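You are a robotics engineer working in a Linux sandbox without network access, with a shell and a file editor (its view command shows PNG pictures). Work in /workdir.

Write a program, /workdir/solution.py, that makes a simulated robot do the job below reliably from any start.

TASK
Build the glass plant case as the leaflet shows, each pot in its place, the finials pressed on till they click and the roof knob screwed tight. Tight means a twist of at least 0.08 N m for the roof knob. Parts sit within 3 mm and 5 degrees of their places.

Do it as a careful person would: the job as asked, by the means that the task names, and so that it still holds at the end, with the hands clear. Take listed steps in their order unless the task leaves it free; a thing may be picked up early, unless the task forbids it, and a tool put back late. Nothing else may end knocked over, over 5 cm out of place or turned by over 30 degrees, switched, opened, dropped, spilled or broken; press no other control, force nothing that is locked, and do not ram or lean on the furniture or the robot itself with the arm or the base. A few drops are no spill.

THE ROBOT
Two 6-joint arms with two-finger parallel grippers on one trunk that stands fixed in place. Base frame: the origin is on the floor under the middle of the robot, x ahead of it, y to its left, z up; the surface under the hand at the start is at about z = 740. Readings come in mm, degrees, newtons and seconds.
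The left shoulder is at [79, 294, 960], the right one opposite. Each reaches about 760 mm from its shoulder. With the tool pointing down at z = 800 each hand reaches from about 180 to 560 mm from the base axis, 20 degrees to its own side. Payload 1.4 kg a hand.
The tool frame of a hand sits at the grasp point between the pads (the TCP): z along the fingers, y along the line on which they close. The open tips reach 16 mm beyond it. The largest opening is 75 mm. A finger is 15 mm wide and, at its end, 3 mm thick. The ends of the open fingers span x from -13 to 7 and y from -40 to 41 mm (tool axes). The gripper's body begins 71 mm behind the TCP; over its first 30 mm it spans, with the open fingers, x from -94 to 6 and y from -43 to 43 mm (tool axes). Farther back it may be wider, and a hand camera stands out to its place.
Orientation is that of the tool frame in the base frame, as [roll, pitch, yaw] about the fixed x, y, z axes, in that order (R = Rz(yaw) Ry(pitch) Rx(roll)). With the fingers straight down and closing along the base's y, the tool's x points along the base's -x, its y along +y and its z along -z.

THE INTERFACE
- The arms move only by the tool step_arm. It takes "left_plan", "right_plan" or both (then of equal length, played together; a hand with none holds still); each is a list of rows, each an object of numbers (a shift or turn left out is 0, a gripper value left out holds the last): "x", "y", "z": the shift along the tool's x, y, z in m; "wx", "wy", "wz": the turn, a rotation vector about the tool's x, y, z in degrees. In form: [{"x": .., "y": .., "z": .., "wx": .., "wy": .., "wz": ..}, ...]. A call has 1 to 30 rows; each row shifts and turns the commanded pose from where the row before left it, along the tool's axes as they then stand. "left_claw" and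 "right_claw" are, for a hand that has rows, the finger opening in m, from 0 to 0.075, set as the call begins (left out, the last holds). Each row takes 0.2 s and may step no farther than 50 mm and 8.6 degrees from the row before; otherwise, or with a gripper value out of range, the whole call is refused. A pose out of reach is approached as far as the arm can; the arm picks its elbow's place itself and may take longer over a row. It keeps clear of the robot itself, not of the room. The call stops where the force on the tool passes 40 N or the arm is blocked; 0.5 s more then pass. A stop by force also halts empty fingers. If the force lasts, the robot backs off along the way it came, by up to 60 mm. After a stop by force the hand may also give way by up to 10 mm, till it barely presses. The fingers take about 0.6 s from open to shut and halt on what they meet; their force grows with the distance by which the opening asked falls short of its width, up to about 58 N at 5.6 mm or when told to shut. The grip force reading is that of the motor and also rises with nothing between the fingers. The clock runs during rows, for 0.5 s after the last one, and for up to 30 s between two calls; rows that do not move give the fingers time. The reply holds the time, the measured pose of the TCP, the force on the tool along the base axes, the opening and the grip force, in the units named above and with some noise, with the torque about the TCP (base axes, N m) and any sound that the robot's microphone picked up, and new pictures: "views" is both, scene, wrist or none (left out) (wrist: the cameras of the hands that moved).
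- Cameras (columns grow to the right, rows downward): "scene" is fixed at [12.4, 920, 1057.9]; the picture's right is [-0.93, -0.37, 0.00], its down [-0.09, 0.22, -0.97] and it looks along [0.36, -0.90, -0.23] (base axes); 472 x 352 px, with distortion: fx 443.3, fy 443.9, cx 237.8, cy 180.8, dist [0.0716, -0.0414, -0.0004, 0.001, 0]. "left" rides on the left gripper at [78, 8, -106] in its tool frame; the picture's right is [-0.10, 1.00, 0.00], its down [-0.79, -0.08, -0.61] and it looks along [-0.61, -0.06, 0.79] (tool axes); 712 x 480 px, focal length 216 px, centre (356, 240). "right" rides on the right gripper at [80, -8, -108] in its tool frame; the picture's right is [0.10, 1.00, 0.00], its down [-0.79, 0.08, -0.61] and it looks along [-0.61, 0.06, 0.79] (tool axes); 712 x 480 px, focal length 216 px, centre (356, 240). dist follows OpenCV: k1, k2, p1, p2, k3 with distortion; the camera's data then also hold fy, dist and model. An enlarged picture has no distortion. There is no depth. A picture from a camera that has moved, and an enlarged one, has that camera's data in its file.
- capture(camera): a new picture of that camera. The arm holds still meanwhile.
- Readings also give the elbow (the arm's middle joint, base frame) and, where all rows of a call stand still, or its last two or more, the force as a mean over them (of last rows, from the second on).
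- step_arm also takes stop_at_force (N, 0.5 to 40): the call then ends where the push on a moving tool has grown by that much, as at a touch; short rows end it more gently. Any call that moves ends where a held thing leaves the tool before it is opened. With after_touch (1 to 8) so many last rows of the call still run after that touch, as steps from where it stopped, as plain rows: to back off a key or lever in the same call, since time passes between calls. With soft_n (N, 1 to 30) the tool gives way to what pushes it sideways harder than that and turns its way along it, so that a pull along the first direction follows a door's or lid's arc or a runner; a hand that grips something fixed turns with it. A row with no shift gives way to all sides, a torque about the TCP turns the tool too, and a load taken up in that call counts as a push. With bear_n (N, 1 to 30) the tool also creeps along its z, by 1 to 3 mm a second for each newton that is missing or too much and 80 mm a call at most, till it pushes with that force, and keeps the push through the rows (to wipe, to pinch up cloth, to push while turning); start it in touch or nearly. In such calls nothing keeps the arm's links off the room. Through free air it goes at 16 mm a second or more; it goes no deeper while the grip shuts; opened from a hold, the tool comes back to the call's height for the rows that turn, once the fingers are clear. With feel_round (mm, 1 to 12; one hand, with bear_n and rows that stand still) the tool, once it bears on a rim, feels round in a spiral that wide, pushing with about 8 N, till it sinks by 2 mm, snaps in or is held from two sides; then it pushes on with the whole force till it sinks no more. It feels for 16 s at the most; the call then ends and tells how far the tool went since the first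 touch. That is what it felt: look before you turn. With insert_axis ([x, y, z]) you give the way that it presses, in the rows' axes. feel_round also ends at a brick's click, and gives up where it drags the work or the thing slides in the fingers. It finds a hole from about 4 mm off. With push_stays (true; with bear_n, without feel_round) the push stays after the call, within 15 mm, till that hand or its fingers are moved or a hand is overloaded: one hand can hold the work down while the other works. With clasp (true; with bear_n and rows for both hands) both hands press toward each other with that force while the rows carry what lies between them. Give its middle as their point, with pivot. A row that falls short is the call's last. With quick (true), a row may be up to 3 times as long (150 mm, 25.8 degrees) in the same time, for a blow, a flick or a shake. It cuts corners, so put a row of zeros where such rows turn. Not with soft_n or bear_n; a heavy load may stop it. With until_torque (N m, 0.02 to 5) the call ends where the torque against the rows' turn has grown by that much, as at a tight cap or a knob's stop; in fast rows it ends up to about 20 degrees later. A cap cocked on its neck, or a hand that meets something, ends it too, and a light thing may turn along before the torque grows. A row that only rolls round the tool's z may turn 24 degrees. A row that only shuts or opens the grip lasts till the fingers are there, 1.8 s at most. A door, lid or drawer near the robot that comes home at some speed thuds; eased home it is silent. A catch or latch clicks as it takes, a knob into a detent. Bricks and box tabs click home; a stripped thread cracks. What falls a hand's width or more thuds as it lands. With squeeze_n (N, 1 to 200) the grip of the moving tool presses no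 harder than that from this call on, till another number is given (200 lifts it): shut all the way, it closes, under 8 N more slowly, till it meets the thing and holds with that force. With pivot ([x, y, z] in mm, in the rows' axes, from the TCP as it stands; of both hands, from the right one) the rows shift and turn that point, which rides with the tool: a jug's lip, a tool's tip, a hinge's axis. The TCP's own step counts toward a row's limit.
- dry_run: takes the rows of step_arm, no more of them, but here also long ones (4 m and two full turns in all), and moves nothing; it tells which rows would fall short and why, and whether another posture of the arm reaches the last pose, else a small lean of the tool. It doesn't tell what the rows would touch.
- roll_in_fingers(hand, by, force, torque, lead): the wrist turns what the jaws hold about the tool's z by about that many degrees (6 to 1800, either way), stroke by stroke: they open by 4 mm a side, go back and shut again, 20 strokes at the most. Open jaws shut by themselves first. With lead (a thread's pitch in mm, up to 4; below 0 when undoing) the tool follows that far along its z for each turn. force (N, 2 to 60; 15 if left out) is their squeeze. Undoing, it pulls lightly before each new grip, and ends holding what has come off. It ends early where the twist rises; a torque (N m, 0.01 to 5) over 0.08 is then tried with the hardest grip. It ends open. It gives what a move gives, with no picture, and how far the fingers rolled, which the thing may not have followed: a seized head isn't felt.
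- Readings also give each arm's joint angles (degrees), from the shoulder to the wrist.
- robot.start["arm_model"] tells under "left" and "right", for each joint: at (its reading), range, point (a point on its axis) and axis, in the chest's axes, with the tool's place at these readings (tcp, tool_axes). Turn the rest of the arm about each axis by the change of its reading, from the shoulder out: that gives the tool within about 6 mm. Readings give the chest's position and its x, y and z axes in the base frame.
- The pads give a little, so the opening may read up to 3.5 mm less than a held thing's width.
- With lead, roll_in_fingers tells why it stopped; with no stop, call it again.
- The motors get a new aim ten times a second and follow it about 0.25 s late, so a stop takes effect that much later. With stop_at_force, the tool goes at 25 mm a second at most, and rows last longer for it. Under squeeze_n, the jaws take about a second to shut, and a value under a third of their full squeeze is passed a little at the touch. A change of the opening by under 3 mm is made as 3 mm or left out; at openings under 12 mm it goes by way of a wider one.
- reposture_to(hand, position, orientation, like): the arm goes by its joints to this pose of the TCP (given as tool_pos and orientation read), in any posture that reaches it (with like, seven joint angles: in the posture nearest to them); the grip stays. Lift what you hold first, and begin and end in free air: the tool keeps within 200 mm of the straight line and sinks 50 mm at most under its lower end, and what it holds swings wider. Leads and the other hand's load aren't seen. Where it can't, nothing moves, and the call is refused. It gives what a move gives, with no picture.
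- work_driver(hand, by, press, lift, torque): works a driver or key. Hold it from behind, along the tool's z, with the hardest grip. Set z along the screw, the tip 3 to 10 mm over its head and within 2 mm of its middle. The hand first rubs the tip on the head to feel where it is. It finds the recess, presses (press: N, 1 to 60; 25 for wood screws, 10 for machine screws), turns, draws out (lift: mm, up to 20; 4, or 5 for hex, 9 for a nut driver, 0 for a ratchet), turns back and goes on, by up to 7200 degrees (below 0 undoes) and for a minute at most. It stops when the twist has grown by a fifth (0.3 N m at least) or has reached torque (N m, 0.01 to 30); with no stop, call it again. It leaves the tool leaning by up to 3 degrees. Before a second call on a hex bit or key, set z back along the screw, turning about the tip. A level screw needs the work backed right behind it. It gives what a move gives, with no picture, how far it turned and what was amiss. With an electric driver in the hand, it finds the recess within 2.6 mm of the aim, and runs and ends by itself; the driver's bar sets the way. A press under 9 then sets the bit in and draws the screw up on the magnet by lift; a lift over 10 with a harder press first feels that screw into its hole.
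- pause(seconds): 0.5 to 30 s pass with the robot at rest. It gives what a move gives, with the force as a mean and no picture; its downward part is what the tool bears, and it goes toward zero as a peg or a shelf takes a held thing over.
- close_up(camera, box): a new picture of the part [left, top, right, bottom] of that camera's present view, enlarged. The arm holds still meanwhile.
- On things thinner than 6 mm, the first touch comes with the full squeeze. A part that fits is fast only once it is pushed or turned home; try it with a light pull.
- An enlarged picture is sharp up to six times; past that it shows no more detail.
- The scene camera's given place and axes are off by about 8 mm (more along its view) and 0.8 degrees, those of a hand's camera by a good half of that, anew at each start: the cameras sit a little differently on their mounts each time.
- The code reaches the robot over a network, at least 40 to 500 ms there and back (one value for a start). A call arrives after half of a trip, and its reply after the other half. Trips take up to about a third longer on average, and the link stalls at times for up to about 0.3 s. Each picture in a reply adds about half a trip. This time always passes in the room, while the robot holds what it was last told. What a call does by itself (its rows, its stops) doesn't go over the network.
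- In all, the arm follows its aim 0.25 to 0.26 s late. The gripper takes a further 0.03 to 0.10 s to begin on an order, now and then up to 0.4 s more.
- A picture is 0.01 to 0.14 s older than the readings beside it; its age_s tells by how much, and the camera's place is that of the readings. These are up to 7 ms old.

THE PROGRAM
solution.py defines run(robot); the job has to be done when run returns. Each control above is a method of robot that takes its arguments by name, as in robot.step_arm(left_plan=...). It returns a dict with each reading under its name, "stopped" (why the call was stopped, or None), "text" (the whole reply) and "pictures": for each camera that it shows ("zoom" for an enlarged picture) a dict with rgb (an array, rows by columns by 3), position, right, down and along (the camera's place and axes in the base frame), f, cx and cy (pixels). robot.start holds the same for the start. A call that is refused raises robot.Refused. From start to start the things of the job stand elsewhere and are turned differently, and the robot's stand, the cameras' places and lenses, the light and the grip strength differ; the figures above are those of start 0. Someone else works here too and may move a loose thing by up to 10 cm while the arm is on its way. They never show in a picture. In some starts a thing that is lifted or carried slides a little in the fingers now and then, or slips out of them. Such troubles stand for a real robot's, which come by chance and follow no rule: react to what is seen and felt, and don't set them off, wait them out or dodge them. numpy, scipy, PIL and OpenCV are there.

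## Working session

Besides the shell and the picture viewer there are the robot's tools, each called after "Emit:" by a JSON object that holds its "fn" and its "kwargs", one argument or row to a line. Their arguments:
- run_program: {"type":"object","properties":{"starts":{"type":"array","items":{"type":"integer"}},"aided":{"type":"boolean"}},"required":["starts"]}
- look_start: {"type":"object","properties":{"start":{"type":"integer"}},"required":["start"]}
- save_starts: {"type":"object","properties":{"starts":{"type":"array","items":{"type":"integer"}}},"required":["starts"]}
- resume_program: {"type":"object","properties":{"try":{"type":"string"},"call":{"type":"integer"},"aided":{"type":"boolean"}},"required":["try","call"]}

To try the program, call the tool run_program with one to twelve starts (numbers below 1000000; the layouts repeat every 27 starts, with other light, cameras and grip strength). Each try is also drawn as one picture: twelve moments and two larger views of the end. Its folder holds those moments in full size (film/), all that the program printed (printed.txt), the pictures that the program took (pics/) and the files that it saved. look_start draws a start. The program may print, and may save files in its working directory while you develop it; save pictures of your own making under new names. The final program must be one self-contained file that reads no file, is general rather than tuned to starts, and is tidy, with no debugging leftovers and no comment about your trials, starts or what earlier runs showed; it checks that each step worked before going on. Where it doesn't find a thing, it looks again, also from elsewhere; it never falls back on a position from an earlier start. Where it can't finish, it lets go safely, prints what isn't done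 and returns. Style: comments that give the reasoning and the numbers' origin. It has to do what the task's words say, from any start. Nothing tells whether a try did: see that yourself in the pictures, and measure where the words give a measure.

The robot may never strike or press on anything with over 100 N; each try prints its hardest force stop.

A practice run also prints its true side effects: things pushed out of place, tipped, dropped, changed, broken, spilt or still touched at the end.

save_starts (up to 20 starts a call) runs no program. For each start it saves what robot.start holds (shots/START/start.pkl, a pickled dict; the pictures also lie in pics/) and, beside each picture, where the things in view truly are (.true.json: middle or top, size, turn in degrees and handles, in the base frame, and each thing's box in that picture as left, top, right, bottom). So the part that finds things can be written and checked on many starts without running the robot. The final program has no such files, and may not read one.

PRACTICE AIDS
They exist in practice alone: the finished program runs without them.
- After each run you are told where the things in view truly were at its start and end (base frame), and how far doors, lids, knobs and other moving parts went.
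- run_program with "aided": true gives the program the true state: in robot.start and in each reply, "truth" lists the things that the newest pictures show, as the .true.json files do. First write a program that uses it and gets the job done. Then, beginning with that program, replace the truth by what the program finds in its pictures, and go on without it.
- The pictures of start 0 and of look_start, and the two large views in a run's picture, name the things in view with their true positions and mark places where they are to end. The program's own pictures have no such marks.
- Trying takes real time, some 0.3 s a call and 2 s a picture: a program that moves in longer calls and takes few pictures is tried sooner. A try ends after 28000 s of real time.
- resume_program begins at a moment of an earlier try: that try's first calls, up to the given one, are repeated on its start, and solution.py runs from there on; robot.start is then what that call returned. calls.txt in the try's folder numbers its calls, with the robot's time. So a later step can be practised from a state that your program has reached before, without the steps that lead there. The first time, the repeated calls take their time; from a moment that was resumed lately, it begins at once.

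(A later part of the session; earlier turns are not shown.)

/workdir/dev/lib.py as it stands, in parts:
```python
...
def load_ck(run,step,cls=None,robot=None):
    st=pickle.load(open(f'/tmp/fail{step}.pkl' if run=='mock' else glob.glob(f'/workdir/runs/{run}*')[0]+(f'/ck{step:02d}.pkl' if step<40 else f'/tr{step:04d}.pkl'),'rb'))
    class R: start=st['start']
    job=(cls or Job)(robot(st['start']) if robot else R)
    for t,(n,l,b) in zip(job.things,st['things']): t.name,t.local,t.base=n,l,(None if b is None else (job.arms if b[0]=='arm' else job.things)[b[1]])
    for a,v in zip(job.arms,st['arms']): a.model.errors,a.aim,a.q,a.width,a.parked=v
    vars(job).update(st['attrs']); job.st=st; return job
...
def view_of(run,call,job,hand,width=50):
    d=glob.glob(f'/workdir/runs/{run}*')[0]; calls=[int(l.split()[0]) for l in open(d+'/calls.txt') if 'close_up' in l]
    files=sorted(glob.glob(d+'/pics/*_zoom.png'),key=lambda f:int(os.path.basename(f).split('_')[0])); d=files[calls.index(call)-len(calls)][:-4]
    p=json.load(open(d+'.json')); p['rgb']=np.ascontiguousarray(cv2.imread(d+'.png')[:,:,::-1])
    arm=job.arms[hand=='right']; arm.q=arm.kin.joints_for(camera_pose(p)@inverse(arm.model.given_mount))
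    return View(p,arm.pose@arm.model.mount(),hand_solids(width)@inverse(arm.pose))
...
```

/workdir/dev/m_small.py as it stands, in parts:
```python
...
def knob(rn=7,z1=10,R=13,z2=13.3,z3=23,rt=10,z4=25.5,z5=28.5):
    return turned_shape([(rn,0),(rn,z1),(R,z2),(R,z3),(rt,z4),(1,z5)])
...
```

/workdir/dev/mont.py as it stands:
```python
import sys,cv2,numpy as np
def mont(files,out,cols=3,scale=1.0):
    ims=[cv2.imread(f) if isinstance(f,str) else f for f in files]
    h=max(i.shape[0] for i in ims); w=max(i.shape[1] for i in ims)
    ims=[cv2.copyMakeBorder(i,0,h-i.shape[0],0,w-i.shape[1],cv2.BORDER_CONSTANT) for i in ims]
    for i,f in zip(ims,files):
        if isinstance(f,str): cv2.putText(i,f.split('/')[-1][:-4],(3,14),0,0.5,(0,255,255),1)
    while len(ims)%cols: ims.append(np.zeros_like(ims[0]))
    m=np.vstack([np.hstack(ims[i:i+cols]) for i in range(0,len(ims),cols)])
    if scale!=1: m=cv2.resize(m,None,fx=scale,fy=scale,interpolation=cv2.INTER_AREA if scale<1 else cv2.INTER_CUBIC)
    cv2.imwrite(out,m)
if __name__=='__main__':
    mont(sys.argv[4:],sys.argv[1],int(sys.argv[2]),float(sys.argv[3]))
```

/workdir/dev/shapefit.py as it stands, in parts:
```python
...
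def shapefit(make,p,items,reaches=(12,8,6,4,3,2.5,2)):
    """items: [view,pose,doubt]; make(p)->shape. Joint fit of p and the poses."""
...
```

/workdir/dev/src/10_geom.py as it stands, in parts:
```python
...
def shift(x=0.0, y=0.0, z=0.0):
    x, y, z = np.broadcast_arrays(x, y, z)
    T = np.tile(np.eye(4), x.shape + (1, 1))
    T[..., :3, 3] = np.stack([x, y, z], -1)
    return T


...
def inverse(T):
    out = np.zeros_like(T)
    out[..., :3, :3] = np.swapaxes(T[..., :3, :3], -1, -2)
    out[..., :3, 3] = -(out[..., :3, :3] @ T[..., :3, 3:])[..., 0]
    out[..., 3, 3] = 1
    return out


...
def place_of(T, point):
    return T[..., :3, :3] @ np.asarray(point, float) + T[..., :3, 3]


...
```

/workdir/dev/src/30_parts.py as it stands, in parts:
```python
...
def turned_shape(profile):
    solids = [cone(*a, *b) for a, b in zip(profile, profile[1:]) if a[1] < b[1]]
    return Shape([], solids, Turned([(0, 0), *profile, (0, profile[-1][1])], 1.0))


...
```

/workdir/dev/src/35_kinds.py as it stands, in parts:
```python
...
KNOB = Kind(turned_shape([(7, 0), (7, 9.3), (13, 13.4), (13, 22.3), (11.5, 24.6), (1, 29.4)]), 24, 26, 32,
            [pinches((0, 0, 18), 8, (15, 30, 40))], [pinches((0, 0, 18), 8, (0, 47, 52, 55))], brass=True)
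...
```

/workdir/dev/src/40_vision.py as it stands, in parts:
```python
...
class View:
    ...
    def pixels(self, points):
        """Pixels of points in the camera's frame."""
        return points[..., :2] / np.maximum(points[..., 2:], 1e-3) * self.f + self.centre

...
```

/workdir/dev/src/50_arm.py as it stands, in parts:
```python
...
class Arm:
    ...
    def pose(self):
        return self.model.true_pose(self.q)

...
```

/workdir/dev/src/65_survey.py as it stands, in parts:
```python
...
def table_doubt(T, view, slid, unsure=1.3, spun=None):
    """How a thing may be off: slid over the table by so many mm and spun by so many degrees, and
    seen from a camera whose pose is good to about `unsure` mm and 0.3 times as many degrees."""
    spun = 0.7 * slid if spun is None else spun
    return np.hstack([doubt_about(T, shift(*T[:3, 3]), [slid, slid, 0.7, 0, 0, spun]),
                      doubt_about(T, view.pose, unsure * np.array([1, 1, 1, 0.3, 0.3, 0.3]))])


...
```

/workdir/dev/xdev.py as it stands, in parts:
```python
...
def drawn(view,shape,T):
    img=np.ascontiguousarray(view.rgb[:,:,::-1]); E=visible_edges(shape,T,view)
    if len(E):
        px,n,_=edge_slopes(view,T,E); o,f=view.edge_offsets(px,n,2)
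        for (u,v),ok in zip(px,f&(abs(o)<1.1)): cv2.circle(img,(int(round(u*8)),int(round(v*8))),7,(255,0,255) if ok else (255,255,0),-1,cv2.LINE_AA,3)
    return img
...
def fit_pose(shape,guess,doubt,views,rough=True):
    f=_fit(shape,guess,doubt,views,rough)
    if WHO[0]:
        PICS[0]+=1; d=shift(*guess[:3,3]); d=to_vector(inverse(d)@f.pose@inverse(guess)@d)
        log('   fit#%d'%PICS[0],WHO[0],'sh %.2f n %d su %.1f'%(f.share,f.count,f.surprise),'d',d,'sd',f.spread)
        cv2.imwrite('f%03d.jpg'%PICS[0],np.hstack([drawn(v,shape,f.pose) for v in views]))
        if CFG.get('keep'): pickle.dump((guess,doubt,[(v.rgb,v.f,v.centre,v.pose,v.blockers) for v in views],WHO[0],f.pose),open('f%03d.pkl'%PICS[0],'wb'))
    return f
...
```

```bash
cd /workdir; awk '/ STEP /{s=$4} s==23' runs/036*/trace.txt | grep 'fit#' | head -30 | cut -c1-100 | sed 's/  */ /g'; n=$(awk '/ STEP /{s=$4} s==23' runs/036*/trace.txt | grep 'fit#.*roof' | sed 's/.*fit#\([0-9]*\).*/\1/' | sed -n '1p;4p;7p' | xargs printf "runs/036_start48/f%03d.jpg "); python3 dev/mont.py /tmp/m.png 1 1 $n
```

```text
[710 1013s] fit#111 knob sh 0.89 n 103 su 2.0 d [-0.86 0.31 2.87 0.28 -0.37 -0.04] sd [0.16 0.
[717 1020s] fit#112 knob(held) sh 0.67 n 127 su 1.5 d [ 1.54 0.57 0.29 -0.14 -0.09 -0.04] sd [0
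[717 1020s] fit#113 roof sh 0.49 n 239 su 2.2 d [ 3.19 0.58 2.14 0.25 -0.13 0.18] sd [0.23 0.
[717 1020s] fit#114 roof sh 0.47 n 230 su 0.7 d [ 3.46 0.75 1.9 0.24 -0.15 0.2 ] sd [0.26 0.
[717 1021s] fit#115 roof sh 0.49 n 238 su 0.3 d [ 3.2 0.6 2.12 0.25 -0.1 0.17] sd [0.23 0.
[722 1027s] fit#116 knob(held) sh 0.62 n 116 su 1.3 d [ 1.06 0.18 -0.84 -0.32 0.38 -0. ] sd [0
[722 1028s] fit#117 knob(held) sh 0.63 n 118 su 0.6 d [ 1.24 0.19 -0.95 -0.52 0.5 0.01] sd [0
[722 1028s] fit#118 knob(held) sh 0.63 n 118 su 0.2 d [ 1.27 0.19 -0.97 -0.59 0.53 0.03] sd [0
[722 1028s] fit#119 roof sh 0.52 n 260 su 1.5 d [ 2. 0.47 1.12 0.26 -0.03 -0.19] sd [0.23 0.
[722 1028s] fit#120 roof sh 0.52 n 259 su 0.5 d [ 2.03 0.48 1.09 0.27 -0. -0.19] sd [0.23 0.
[722 1028s] fit#121 roof sh 0.52 n 259 su 0.2 d [ 2.03 0.48 1.09 0.27 -0.01 -0.19] sd [0.23 0.
[732 1038s] fit#122 knob(held) sh 0.61 n 113 su 0.1 d [ 0.08 0.01 -0.04 -0.02 0.02 -0. ] sd [0
[732 1038s] fit#123 knob(held) sh 0.62 n 116 su 0.1 d [ 0.15 0.02 -0.08 -0.02 0.02 -0.01] sd [0
[732 1038s] fit#124 knob(held) sh 0.61 n 114 su 0.0 d [ 0.12 0.01 -0.06 -0.03 0.02 -0.02] sd [0
[732 1038s] fit#125 roof sh 0.48 n 205 su 1.6 d [ 2.67 0.55 -0.1 0.19 -0.35 0.01] sd [0.24 0.
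[732 1038s] fit#126 roof sh 0.47 n 202 su 1.4 d [-0.61 -0.4 0.16 -0.37 1.18 -0.2 ] sd [0.27 0.
[732 1038s] fit#127 roof sh 0.43 n 180 su 1.0 d [-2.06 -0.88 0.34 -0.91 2. -0.07] sd [0.32 0.
[738 1047s] fit#128 knob(held) sh 0.68 n 127 su 1.3 d [-1.01 -0.49 0.84 0.29 -0.27 0.01] sd [0
[738 1047s] fit#129 roof sh 0.50 n 241 su 1.7 d [ 1.56 -1.45 1.23 0.3 -0.03 -0.44] sd [0.24 0.
[738 1047s] fit#130 roof sh 0.50 n 242 su 0.6 d [ 1.53 -1.45 1.24 0.32 -0.03 -0.45] sd [0.25 0.
[738 1047s] fit#131 roof sh 0.51 n 244 su 0.3 d [ 1.49 -1.46 1.26 0.33 -0.01 -0.45] sd [0.25 0.
[746 1056s] fit#132 knob(held) sh 0.69 n 132 su 0.1 d [-0.09 -0.03 0.04 0.08 -0.05 -0. ] sd [0
[746 1056s] fit#133 roof sh 0.47 n 182 su 2.4 d [ 2.7 0.62 -0.35 0.6 -0.35 -0.15] sd [0.27 0.
[746 1056s] fit#134 roof sh 0.47 n 173 su 2.1 d [ 6.82 2.43 -2.46 0.4 -1.63 -0.15] sd [0.3 0.
[746 1056s] fit#135 roof sh 0.47 n 169 su 0.7 d [ 0.03 0.14 -0.53 -0.36 1.44 0.54] sd [0.34 0.
[752 1065s] fit#136 knob(held) sh 0.65 n 123 su 0.5 d [ 0. 0.01 0.01 0.01 -0.37 0.02] sd [0
[752 1065s] fit#137 knob(held) sh 0.66 n 127 su 0.2 d [-0. -0.01 0.02 -0.07 -0.53 0.03] sd [0
[752 1065s] fit#138 knob(held) sh 0.65 n 124 su 0.2 d [ 0.05 0.04 -0.01 -0.09 -0.51 0.67] sd [0
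[752 1065s] fit#139 roof sh 0.49 n 240 su 1.8 d [ 2.66 -0.24 1.38 0.29 -0.07 -0.09] sd [0.24 0.
[752 1066s] fit#140 roof sh 0.49 n 240 su 0.6 d [ 2.63 -0.25 1.38 0.31 -0.07 -0.1 ] sd [0.25 0.
```

View /tmp/m.png

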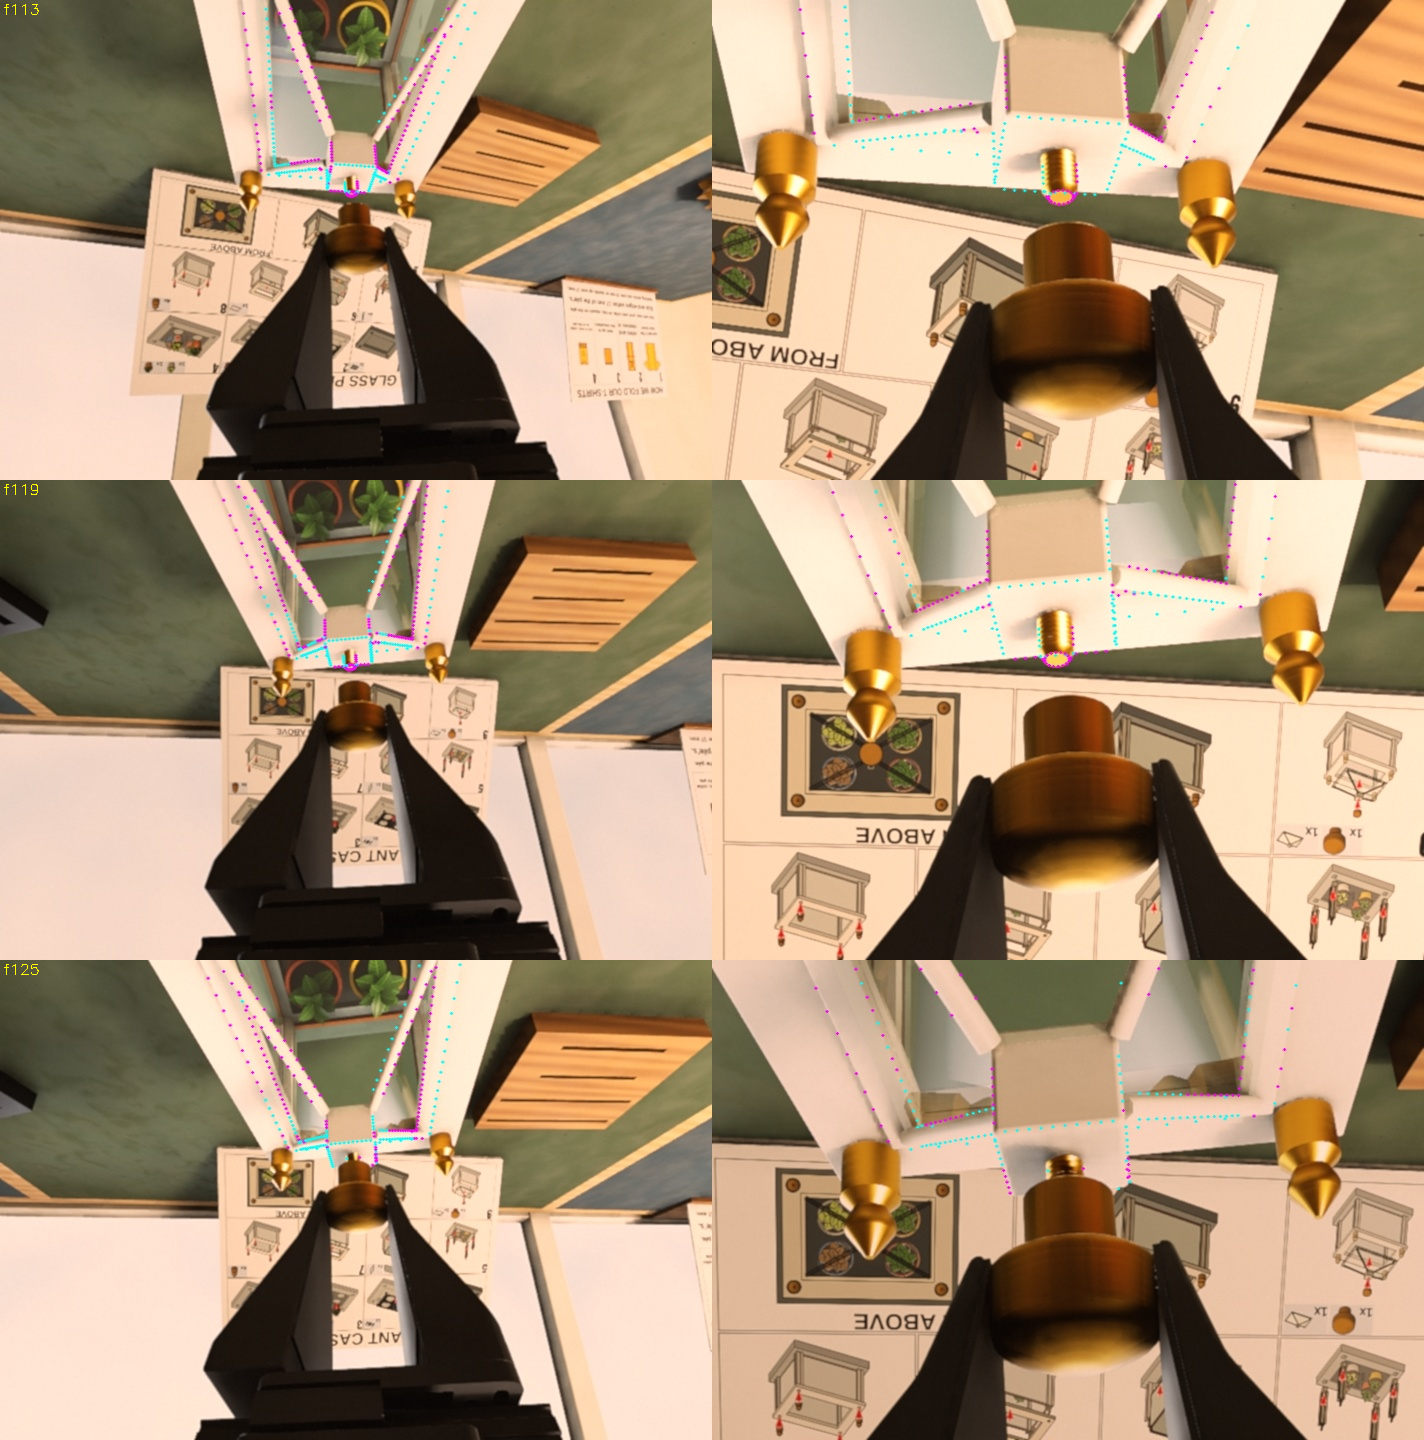

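```bash
cd /workdir/dev; sed -n '705,735p' ../runs/036*/calls.txt | grep close | awk '{printf $1" "}'; sed -n '62,94p' ../runs/036*/calls.txt | grep close | awk '{printf $1" "}'; cat > /tmp/a.py <<'EOF'
from shapefit import *
def make(p):
    r0,z1,r2,z2,z3,r4,z4,r5,z5,r6,z6=p
    return turned_shape([(r0,0),(r0,z1),(13+r2,z2),(13+r2,z3),(r4,z4),(r5,z5),(r6,z6)])
items=[]
for run,c,ck,hand,w,held in(('036',710,23,'left',40,0),('036',717,717,'left',25,1),('036',732,732,'left',25,1),('036',752,752,'left',25,1),('034',678,23,'left',40,0),('034',685,697,'left',25,1),('034',694,697,'left',25,1),('035',703,24,'left',40,0)):
    job=load_ck(run,ck); arm=job.arms[0]; 
    try: v=view_of(run,c,job,hand,w)
    except Exception as e: print(run,c,e); continue
    g=job.knob.pose if run=='036' or not held else arm.pose@inverse(KNOB.grips[0])
    if run=='035': g=shift(4.8,3.8,5)@g
    d=table_doubt(g,v,2,1.5,0)
    f=fit_pose(KNOB.shape,g,d,[v]); print(run,c,round(f.share,2),f.count,(f.pose-g)[:3,3]); items.append([v,f.pose,table_doubt(g,v,1,1,0)])
p,poses=shapefit(make,[7,9.3,0,13.4,22.3,11.5,24.6,6.5,27.4,1,29.4],items,(8,6,4,3,2.5,2,2))
S=make(p)
for (v,g,d),T in zip(items,poses): f=fit_pose(S,g,d,[v]); print(round(f.share,2),f.count,(f.pose-g)[:3,3])
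I=[]
for (v,_,_),T in zip(items,poses):
    c=v.pixels(place_of(inverse(v.pose)@T,(0,0,15))); im=drawn(v,S,T); k=v.f/norm(v.eye-T[:3,3])*24
    I.append(cv2.warpAffine(im,np.float32([[175/k,0,175-175/k*c[0]],[0,175/k,175-175/k*c[1]]]),(350,350),flags=cv2.INTER_CUBIC))
I+=[I[0]*0]*(8-len(I))
cv2.imwrite('/tmp/m.png',np.vstack([np.hstack(I[:4]),np.hstack(I[4:])]))
EOF
./py /tmp/a.py
```

```text
705 708 710 716 717 719 721 722 731 732 735 63 65 67 69 71 73 75 77 79 81 83 85 87 89 91 93 036 710 0.89 102 [ 3.05 -1.85  2.87]
036 717 0.76 74 [-0.14 -0.07  0.07]
036 732 0.62 61 [-1.33 -0.26  0.81]
036 752 0.76 76 [-0.24 -0.14  0.14]
034 678 0.91 96 [-2.66  0.6   1.73]
034 685 0.86 64 [ 0.66 -0.16  1.63]
034 694 0.82 61 [ 0.63 -0.15  1.61]
035 703 0.75 81 [-0.3  -0.18 -0.08]
8 [ 6.97  8.99 -0.03 13.38 22.39 11.62 24.43  6.24 27.14  0.71 29.31] [0.86 0.74 0.72 0.59 0.91 0.86 0.83 0.72]
6 [ 6.97  8.85 -0.04 13.35 22.4  11.5  24.55  6.07 27.11  1.04 29.19] [0.87 0.78 0.66 0.81 0.9  0.85 0.81 0.72]
4 [ 6.96  8.84 -0.07 13.32 22.41 11.34 24.65  5.66 27.26  1.93 28.83] [0.85 0.75 0.66 0.82 0.92 0.83 0.82 0.73]
3 [ 6.97  8.81 -0.09 13.3  22.46 11.37 24.62  5.59 27.26  2.36 28.63] [0.85 0.76 0.71 0.82 0.92 0.8  0.82 0.77]
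2.5 [ 6.97  8.78 -0.11 13.28 22.52 11.44 24.56  5.49 27.32  2.88 28.41] [0.85 0.76 0.72 0.84 0.93 0.82 0.82 0.79]
2 [ 6.98  8.74 -0.1  13.28 22.48 11.47 24.53  5.41 27.48  3.16 28.36] [0.86 0.77 0.7  0.83 0.91 0.82 0.84 0.8 ]
2 [ 6.98  8.73 -0.1  13.28 22.46 11.56 24.43  5.18 27.51  1.08 29.1 ] [0.88 0.78 0.76 0.85 0.94 0.88 0.84 0.77]
0.86 105 [-0.61  0.12  0.45]
0.78 75 [-0.31 -0.16  0.21]
0.74 70 [-0.49 -0.11  0.31]
0.8 70 [-0.18 -0.09  0.13]
0.92 97 [-0.44  0.04  0.51]
0.87 65 [-0.34  0.12  0.33]
0.84 64 [-0.35  0.11  0.32]
0.79 84 [-0.12 -0.08  0.11]
```

View /tmp/m.png

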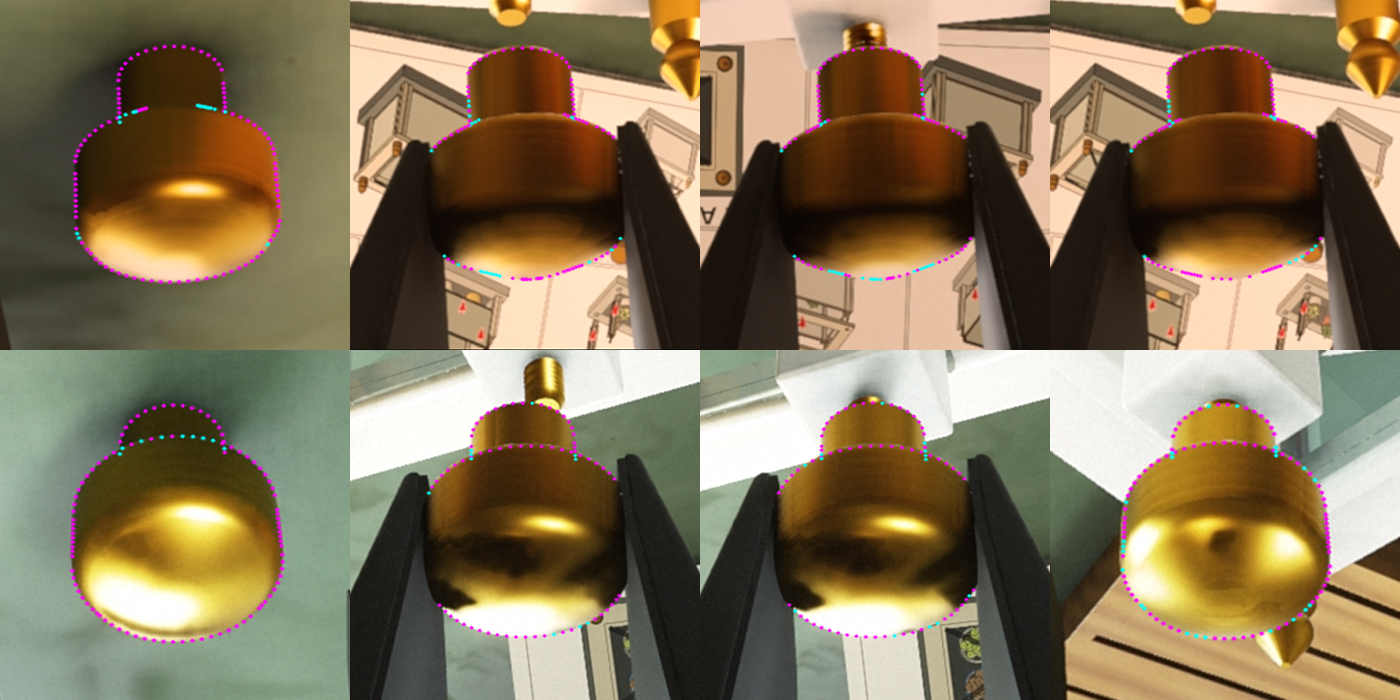

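```bash
cd /workdir/dev/src; wc -l *.py; cat 75_hands.py
```

```text
    13 00_head.py
   251 10_geom.py
   128 20_kin.py
   192 30_parts.py
    87 35_kinds.py
   212 40_vision.py
   111 42_search.py
    49 45_calib.py
   141 50_arm.py
   193 60_bench.py
   236 65_survey.py
   312 70_plan.py
   257 75_hands.py
   284 80_job.py
  2466 total


# ---------------------------------------------------------------------------------------------
# Taking and setting down. The last millimetres always go by what the hand's own camera sees of
# the part and of its seat, so that the arm's remaining errors cancel.
# ---------------------------------------------------------------------------------------------

class Hands(Planner):
    def see(self, things, views, doubt, pose=None):
        """Fits things that are fixed to one another; unless that is clear, also with more doubt."""
        shape, blockers = as_one(things), self.blockers(things)
        views = [view.behind(blockers) for view in views]
        best, to_beat = None, 0.5
        for factor in (1, 3, 7):
            fit = fit_pose(shape, things[0].pose if pose is None else pose, factor * doubt, views)
            if fit.good(to_beat):
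                best, to_beat = fit.pose, fit.share + 0.06
                if fit.share > (0.65 if fit.surprise < 1.8 else 0.84):
                    break
        if best is None:
            raise Trouble("the %s is not where it was expected" % things[0].name)
        return best

    def look_again(self, thing, arm=None, like=None):
        """Looks from well above at a thing on the table. Says whether it had moved."""
        before = thing.pose
        view = self.look_at(thing.middle, thing.shape.radius + 55, self.family(thing), arm and [arm], like)
        merit, seen, _ = self.judge(thing, before, [view], 4)
        thing.put(NOWHERE)
        if merit < 0.75:  # a holder that is off by one hole would still fit quite well
            search = Search([view.behind(self.blockers())], 4, before[:2, 3], [thing.shape.radius + 110] * 2)
            rival = self.guesses(thing, search, thing.kind.stances, 4)[0]
            if rival[0] > merit + 0.08:
                merit, seen, _ = rival
        if merit > 0.45:
            thing.lay(seen)
        elif not self.look_for([thing], before[:3, 3]):
            if not len(thing.kind.grips) or thing is self.plinth:
                thing.put(before)  # what it holds is still to be kept clear of
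            raise Trouble("the %s was not found" % thing.name)
        # Of the poses that look alike, the one nearest to the old one is the true one.
        if lean_of(thing.pose) < 45:
            thing.put(min(thing.pose @ thing.kind.spins, key=lambda pose: gap(pose, before)[1]))
        return norm(place_of(before, thing.shape.middle) - thing.middle) > 8 or gap(before, thing.pose)[1] > 8

    def locate(self, thing, seats=()):
        """Finds a part that is not where it should be: in a hole near by, or on the table."""
        near = self.plinth.middle if thing.lost else thing.middle
        thing.put(NOWHERE)
        seats = [seat for seat in (*seats, *self.holes.get(thing.kind, ()))
                 if seat.base and self.is_free(seat) and norm(seat.pose[:2, 3] - near[:2]) < 150]
        for seat in sorted(seats, key=lambda seat: norm(seat.pose[:2, 3] - near[:2])):
            view = self.look_at(place_of(seat.pose, thing.shape.middle), thing.shape.radius + 30)
            merit, seen, _ = self.judge(thing, seat.pose, [view], 2)
            if merit > 0.6 and gap(seen, seat.pose)[0] < 8:
                return thing.put(seat.pose, seat.base)
        if not self.look_for([thing], near):
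            raise Trouble("the %s was not found" % thing.name)

    def withdraw(self, arm, distance, opening, wait=3):
        """Opens the fingers and draws them back along themselves, as far as the arm can."""
        arm.held_width = 0.0
        tools = arm.pose @ shift(z=-np.linspace(0, distance, 8))
        reached = np.logical_and.accumulate(arm.kin.slack(arm.joints_for(tools)) > -8)
        arm.slide(tools[max(reached.sum() - 1, 0)], stride=20, wait=wait, opening=max(opening, 13))

    def grasp(self, thing, leg):
        """Closes the fingers on a thing. Gives its pose in the tool frame."""
        arm, kind = leg.arm, thing.kind
        self.travel(arm, thing.pose @ leg.grip @ shift(z=-kind.back), opening=leg.opening)
        view = arm.view(thing.middle, thing.shape.radius + 25)
        doubt = table_doubt(thing.pose, view, 1.5)
        if thing.base:  # it may lean in its hole, a pane in its slot by 4 degrees
            doubt = np.hstack([doubt, np.diag([0, 0, 0, 2.5 if thing.base is self.rack else 0.6, 0.6, 0])])
        # Where little of it can show from here, the look from above has to do.
        shown = len(visible_edges(thing.shape, thing.pose, view.behind(self.blockers([thing]))))
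        tool = (self.see([thing], [view], doubt) if shown > 45 else thing.pose) @ leg.grip
        if gap(tool, thing.pose @ leg.grip)[0] > 12:
            raise Trouble("the %s has moved" % thing.name)
        try:
            # The joints follow unevenly, so all but a slight correction is made on its own.
            clear = tool @ shift(z=-kind.back)
            off, turned = gap(clear, arm.pose)
            if off + 2 * turned > 5:
                arm.slide(clear)
                arm.settle(clear, within=2)
            free = arm.force
            if (arm.slide(clear @ shift(z=8), tool, stride=20) or gap(tool, arm.pose)[0] > 9
                    or norm(arm.force - free) > 18):
                raise Trouble("the fingers could not get round the %s" % thing.name)
            arm.settle(tool, within=1.2)
            missed = to_vector(inverse(tool) @ arm.pose)
            arm.set_fingers(0)
            if not max(kind.width - 4.5, 1) < arm.width < leg.opening - 8 or norm(missed[:3]) > 4:
                raise Trouble("the fingers did not close well on the %s" % thing.name)
        except Trouble:
            self.withdraw(arm, kind.back, leg.opening)
            raise
        arm.held_width = arm.width
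        # The pads centre it and square it up; along them it stays as it was.
        return inverse(leg.grip @ from_vector(missed * [1, 0, 1, 0, 1, 0]))

    def take(self, thing, leg):
        """Lifts a part. Fingers that come askew turn it to lie along them, and it is left so."""
        local = self.grasp(thing, leg)
        if thing.kind.askew[leg.choice[2]]:
            self.let_go(leg.arm, thing)
        else:
            within = [] if thing.base else self.in_the_way(thing, thing.pose, 0)
            rise = max([LIFT] + [2 * (other.middle[2] - TABLE) + 5 for other in within])
            thing.local, thing.base = local, leg.arm
            leg.arm.slide(raised(leg.arm.aimed, rise + 3), stride=12)

    @staticmethod
    def feet(thing):
        """The corners of a part's foot, in its own frame."""
        x, y, _ = thing.shape.filling.max(0)
        return np.array([(a * x, b * y, 0) for a, b in CORNERS])

    def see_both(self, arm, thing, seat):
        """Looks at the held part and its seat, whole and close up. Gives the seat's pose."""
        feet = self.feet(thing)
        views = [arm.view(thing.middle, max(thing.shape.radius + 20, 100 if seat.base else 0))]
        if seat.base:
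            spots = apply(thing.pose, feet if thing.shape.radius > 76 else [(0, 0, 0)])
            spots = spots[::2] if feet[0, 1] < 5 else spots
            views += [arm.view(spot, 38) for spot in spots if len(spots) < 2 or views[0].shows(spot[None] + 0.0)]
        doubt = doubt_about(thing.pose, arm.pose, [1.2, 0.4, 1.2, 0.6, 1.5, 0.6])
        try:
            thing.put(self.see([thing], views, doubt), arm)
        except Trouble:
            if seat.base:
                raise
        if not seat.base:
            return seat.pose  # on the table it is set down by touch
        guides = [other for other in self.family(seat.base) if other.kind in seat.guides] or [seat.base]
        known = guides[0].pose
        return self.see(guides, views, table_doubt(known, views[0], 1.0)) @ inverse(known) @ seat.pose

    def hover(self, thing, leg):
        """Brings the part over its seat. Gives the pose at which it will be home, as seen from there."""
        arm, seat = leg.arm, leg.seat
        self.travel(arm, raised(seat.pose @ leg.spin, seat.entry + 12) @ inverse(thing.local))
        for _ in range(3):
            goal = self.see_both(arm, thing, seat) @ leg.spin
            above = raised(goal, seat.entry + 12)
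            if norm(apply(above, self.feet(thing)) - apply(thing.pose, self.feet(thing)), axis=1).max() < 9:
                break
            arm.slide(above @ inverse(thing.local))
        return goal

    @staticmethod
    def height(thing, goal):
        return place_of(inverse(goal) @ thing.pose, (0, 0, 0))[2]

    def lower(self, arm, thing, goal, seat):
        """Lowers the part till it rests on something, and gives its height there. The arm is a
        spring of about 2 N per mm, so the way that it lags behind its command tells of a touch
        better than its force reading."""
        feet = apply(thing.local, self.feet(thing))
        tool = goal @ inverse(thing.local)
        arm.slide(raised(tool, seat.entry + 4))
        arm.settle(raised(tool, seat.entry + 4), feet, seat.aim)
        free, height, weight = min(arm.lag, 1), self.height(thing, goal), arm.force[2]
        while height > -4:
            # Short steps, so that being caught costs 25 N at most.
            step = np.clip(height + 6 - (arm.lag - free), 4, 9 if height > seat.entry - 32 else 13)
            stopped = arm.nudge(raised(tool, height), feet.mean(0), 0.4, step)
            before, height = height, self.height(thing, goal)
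            slight = 2.5 if arm.force[2] - weight > 9 else 4.5 if before - height < 0.6 * step else 8
            if stopped or arm.lag - free > slight:
                break
        return height

    def press_on(self, thing, leg):
        """Grips a part where it sits and pushes harder and harder, till the click or to about 30 N.
        The wrist gives way under the push, so the tool is steered back to its line at each step."""
        arm = leg.arm
        foot = self.grasp(thing, leg)[:3, 3]
        tool, free = arm.pose, min(arm.force[2], 3)
        arm.held_width, arm.clicked = 0.0, False
        for _ in range(14):
            if (arm.clicked or arm.force[2] - free > 28
                    or arm.nudge(raised(tool, arm.pose[2, 3] - tool[2, 3]), foot, 0.7, 4)):
                break
        self.let_go(arm, thing)

    def start_thread(self, arm, knob):
        """The knob sits on just the tip of its stud, and would fall at a touch, till it is turned."""
        axis = shift(*knob.pose[:3, 3])
        tools = axis @ turn(Z_AXIS, -np.arange(0, 200, 6)) @ inverse(axis) @ shift(*arm.sag) @ arm.aimed
        fine = np.logical_and.accumulate(self.turnable(arm, tools, knob))
        arm.follow(arm.joints_for(shift(*-arm.sag) @ tools[:max(fine.sum(), 1)]), 30, until_torque=0.3)

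    def screw_on(self, knob):
        """Turns the knob stroke by stroke till it binds. Squeezing with 35 N, the pads slip on it at
        about 0.5 N m, which spares the thread; 0.2 N m stands clear of the reading's noise and is
        well over the 0.08 N m that count as tight."""
        arm, tools = self.stroke(knob)
        local = self.grasp(knob, Leg(arm, inverse(knob.pose) @ tools[0], KNOB.openings[0], None))
        axis = shift(*place_of(arm.pose @ local, (0, 0, 18)))
        tools = axis @ turn(Z_AXIS, -6 * np.arange(len(tools))) @ inverse(axis) @ arm.aimed
        arm.held_width, friction, tight = 0.0, None, False
        for _ in range(600 // len(tools)):  # ten turns
            arm.set_fingers(0, squeeze_n=35)
            if arm.width < KNOB.width - 6:
                break
            if arm.follow(arm.joints_for(raised(tools, -2.5)), 45, until_torque=0.25):
                # A stop takes the strain off, so the twist is put on once more to be read at rest.
                arm.slide(axis @ turn(Z_AXIS, -9) @ inverse(axis) @ arm.pose, stride=12)
            friction = np.clip(arm.twist, 0, 0.15) if friction is None else friction
            tight = arm.twist - friction > 0.2
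            if tight:
                break
            arm.follow(arm.joints_for(tools[gap(tools, arm.pose)[1].argmin()::-1]), 45, 3, opening=35)
        self.let_go(arm, knob)
        if not tight:
            raise Trouble("the knob did not get tight")
        knob.put(raised(self.seats[KNOB].pose, -THREAD), self.plinth)

    def let_go(self, arm, thing):
        """Takes the strain off the arm first, or it would spring against the part."""
        arm.slide(raised(shift(*-0.7 * arm.sag) @ arm.pose, -1))
        self.withdraw(arm, thing.kind.back, max(arm.width, thing.kind.width) + (20 if thing.kind is KNOB else 9))

    def check_seated(self, arm, thing, goal):
        """Looks whether the part has stayed where it was let go."""
        view = arm.view(thing.middle, thing.shape.radius + 25)
        doubt = np.hstack([table_doubt(goal, view, 1.0, 0.5), np.diag([0, 0, 0, 0.6, 0.6, 0])])
        seen = self.see([thing], [view], doubt, goal)
        off = place_of(seen, thing.shape.middle) - place_of(goal, thing.shape.middle)
        ray = unit(thing.middle - view.eye)
        off -= 0.6 * (off @ ray) * ray  # one picture tells the distance least well
        if norm(off[:2]) > 2.8 or abs(off[2]) > 4 or lean_of(inverse(goal) @ seen) > 4:
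            thing.put(seen, thing.base)
            raise Trouble("the %s does not sit in its place" % thing.name)

    def set_down(self, thing, leg):
        arm, seat = leg.arm, leg.seat
        # If the seen place does not take it, places round that are tried.
        for x, y in ((0, 0), (0, 0), (1.2, 0), (-1.2, 0), (0, 1.2), (0, -1.2)):
            goal = shift(x, y) @ self.hover(thing, leg)
            arm.clicked = False
            height = self.lower(arm, thing, goal, seat)
            if seat is self.seats[KNOB]:  # it drops so little that only a picture can tell
                height = self.height(thing, self.see_both(arm, thing, seat))
            if height < seat.home:
                break
            arm.slide(raised(goal, seat.entry + 12) @ inverse(thing.local), stride=15)
        else:
            raise Trouble("the %s does not go in" % thing.name)
        if seat is self.seats[KNOB]:
            self.start_thread(arm, thing)
        thing.put(seat.pose @ leg.spin, seat.base)
        self.let_go(arm, thing)
        if seat.base and seat not in (*self.pins, self.seats[KNOB]):  # those are yet to be made fast
            self.check_seated(arm, thing, goal)
```

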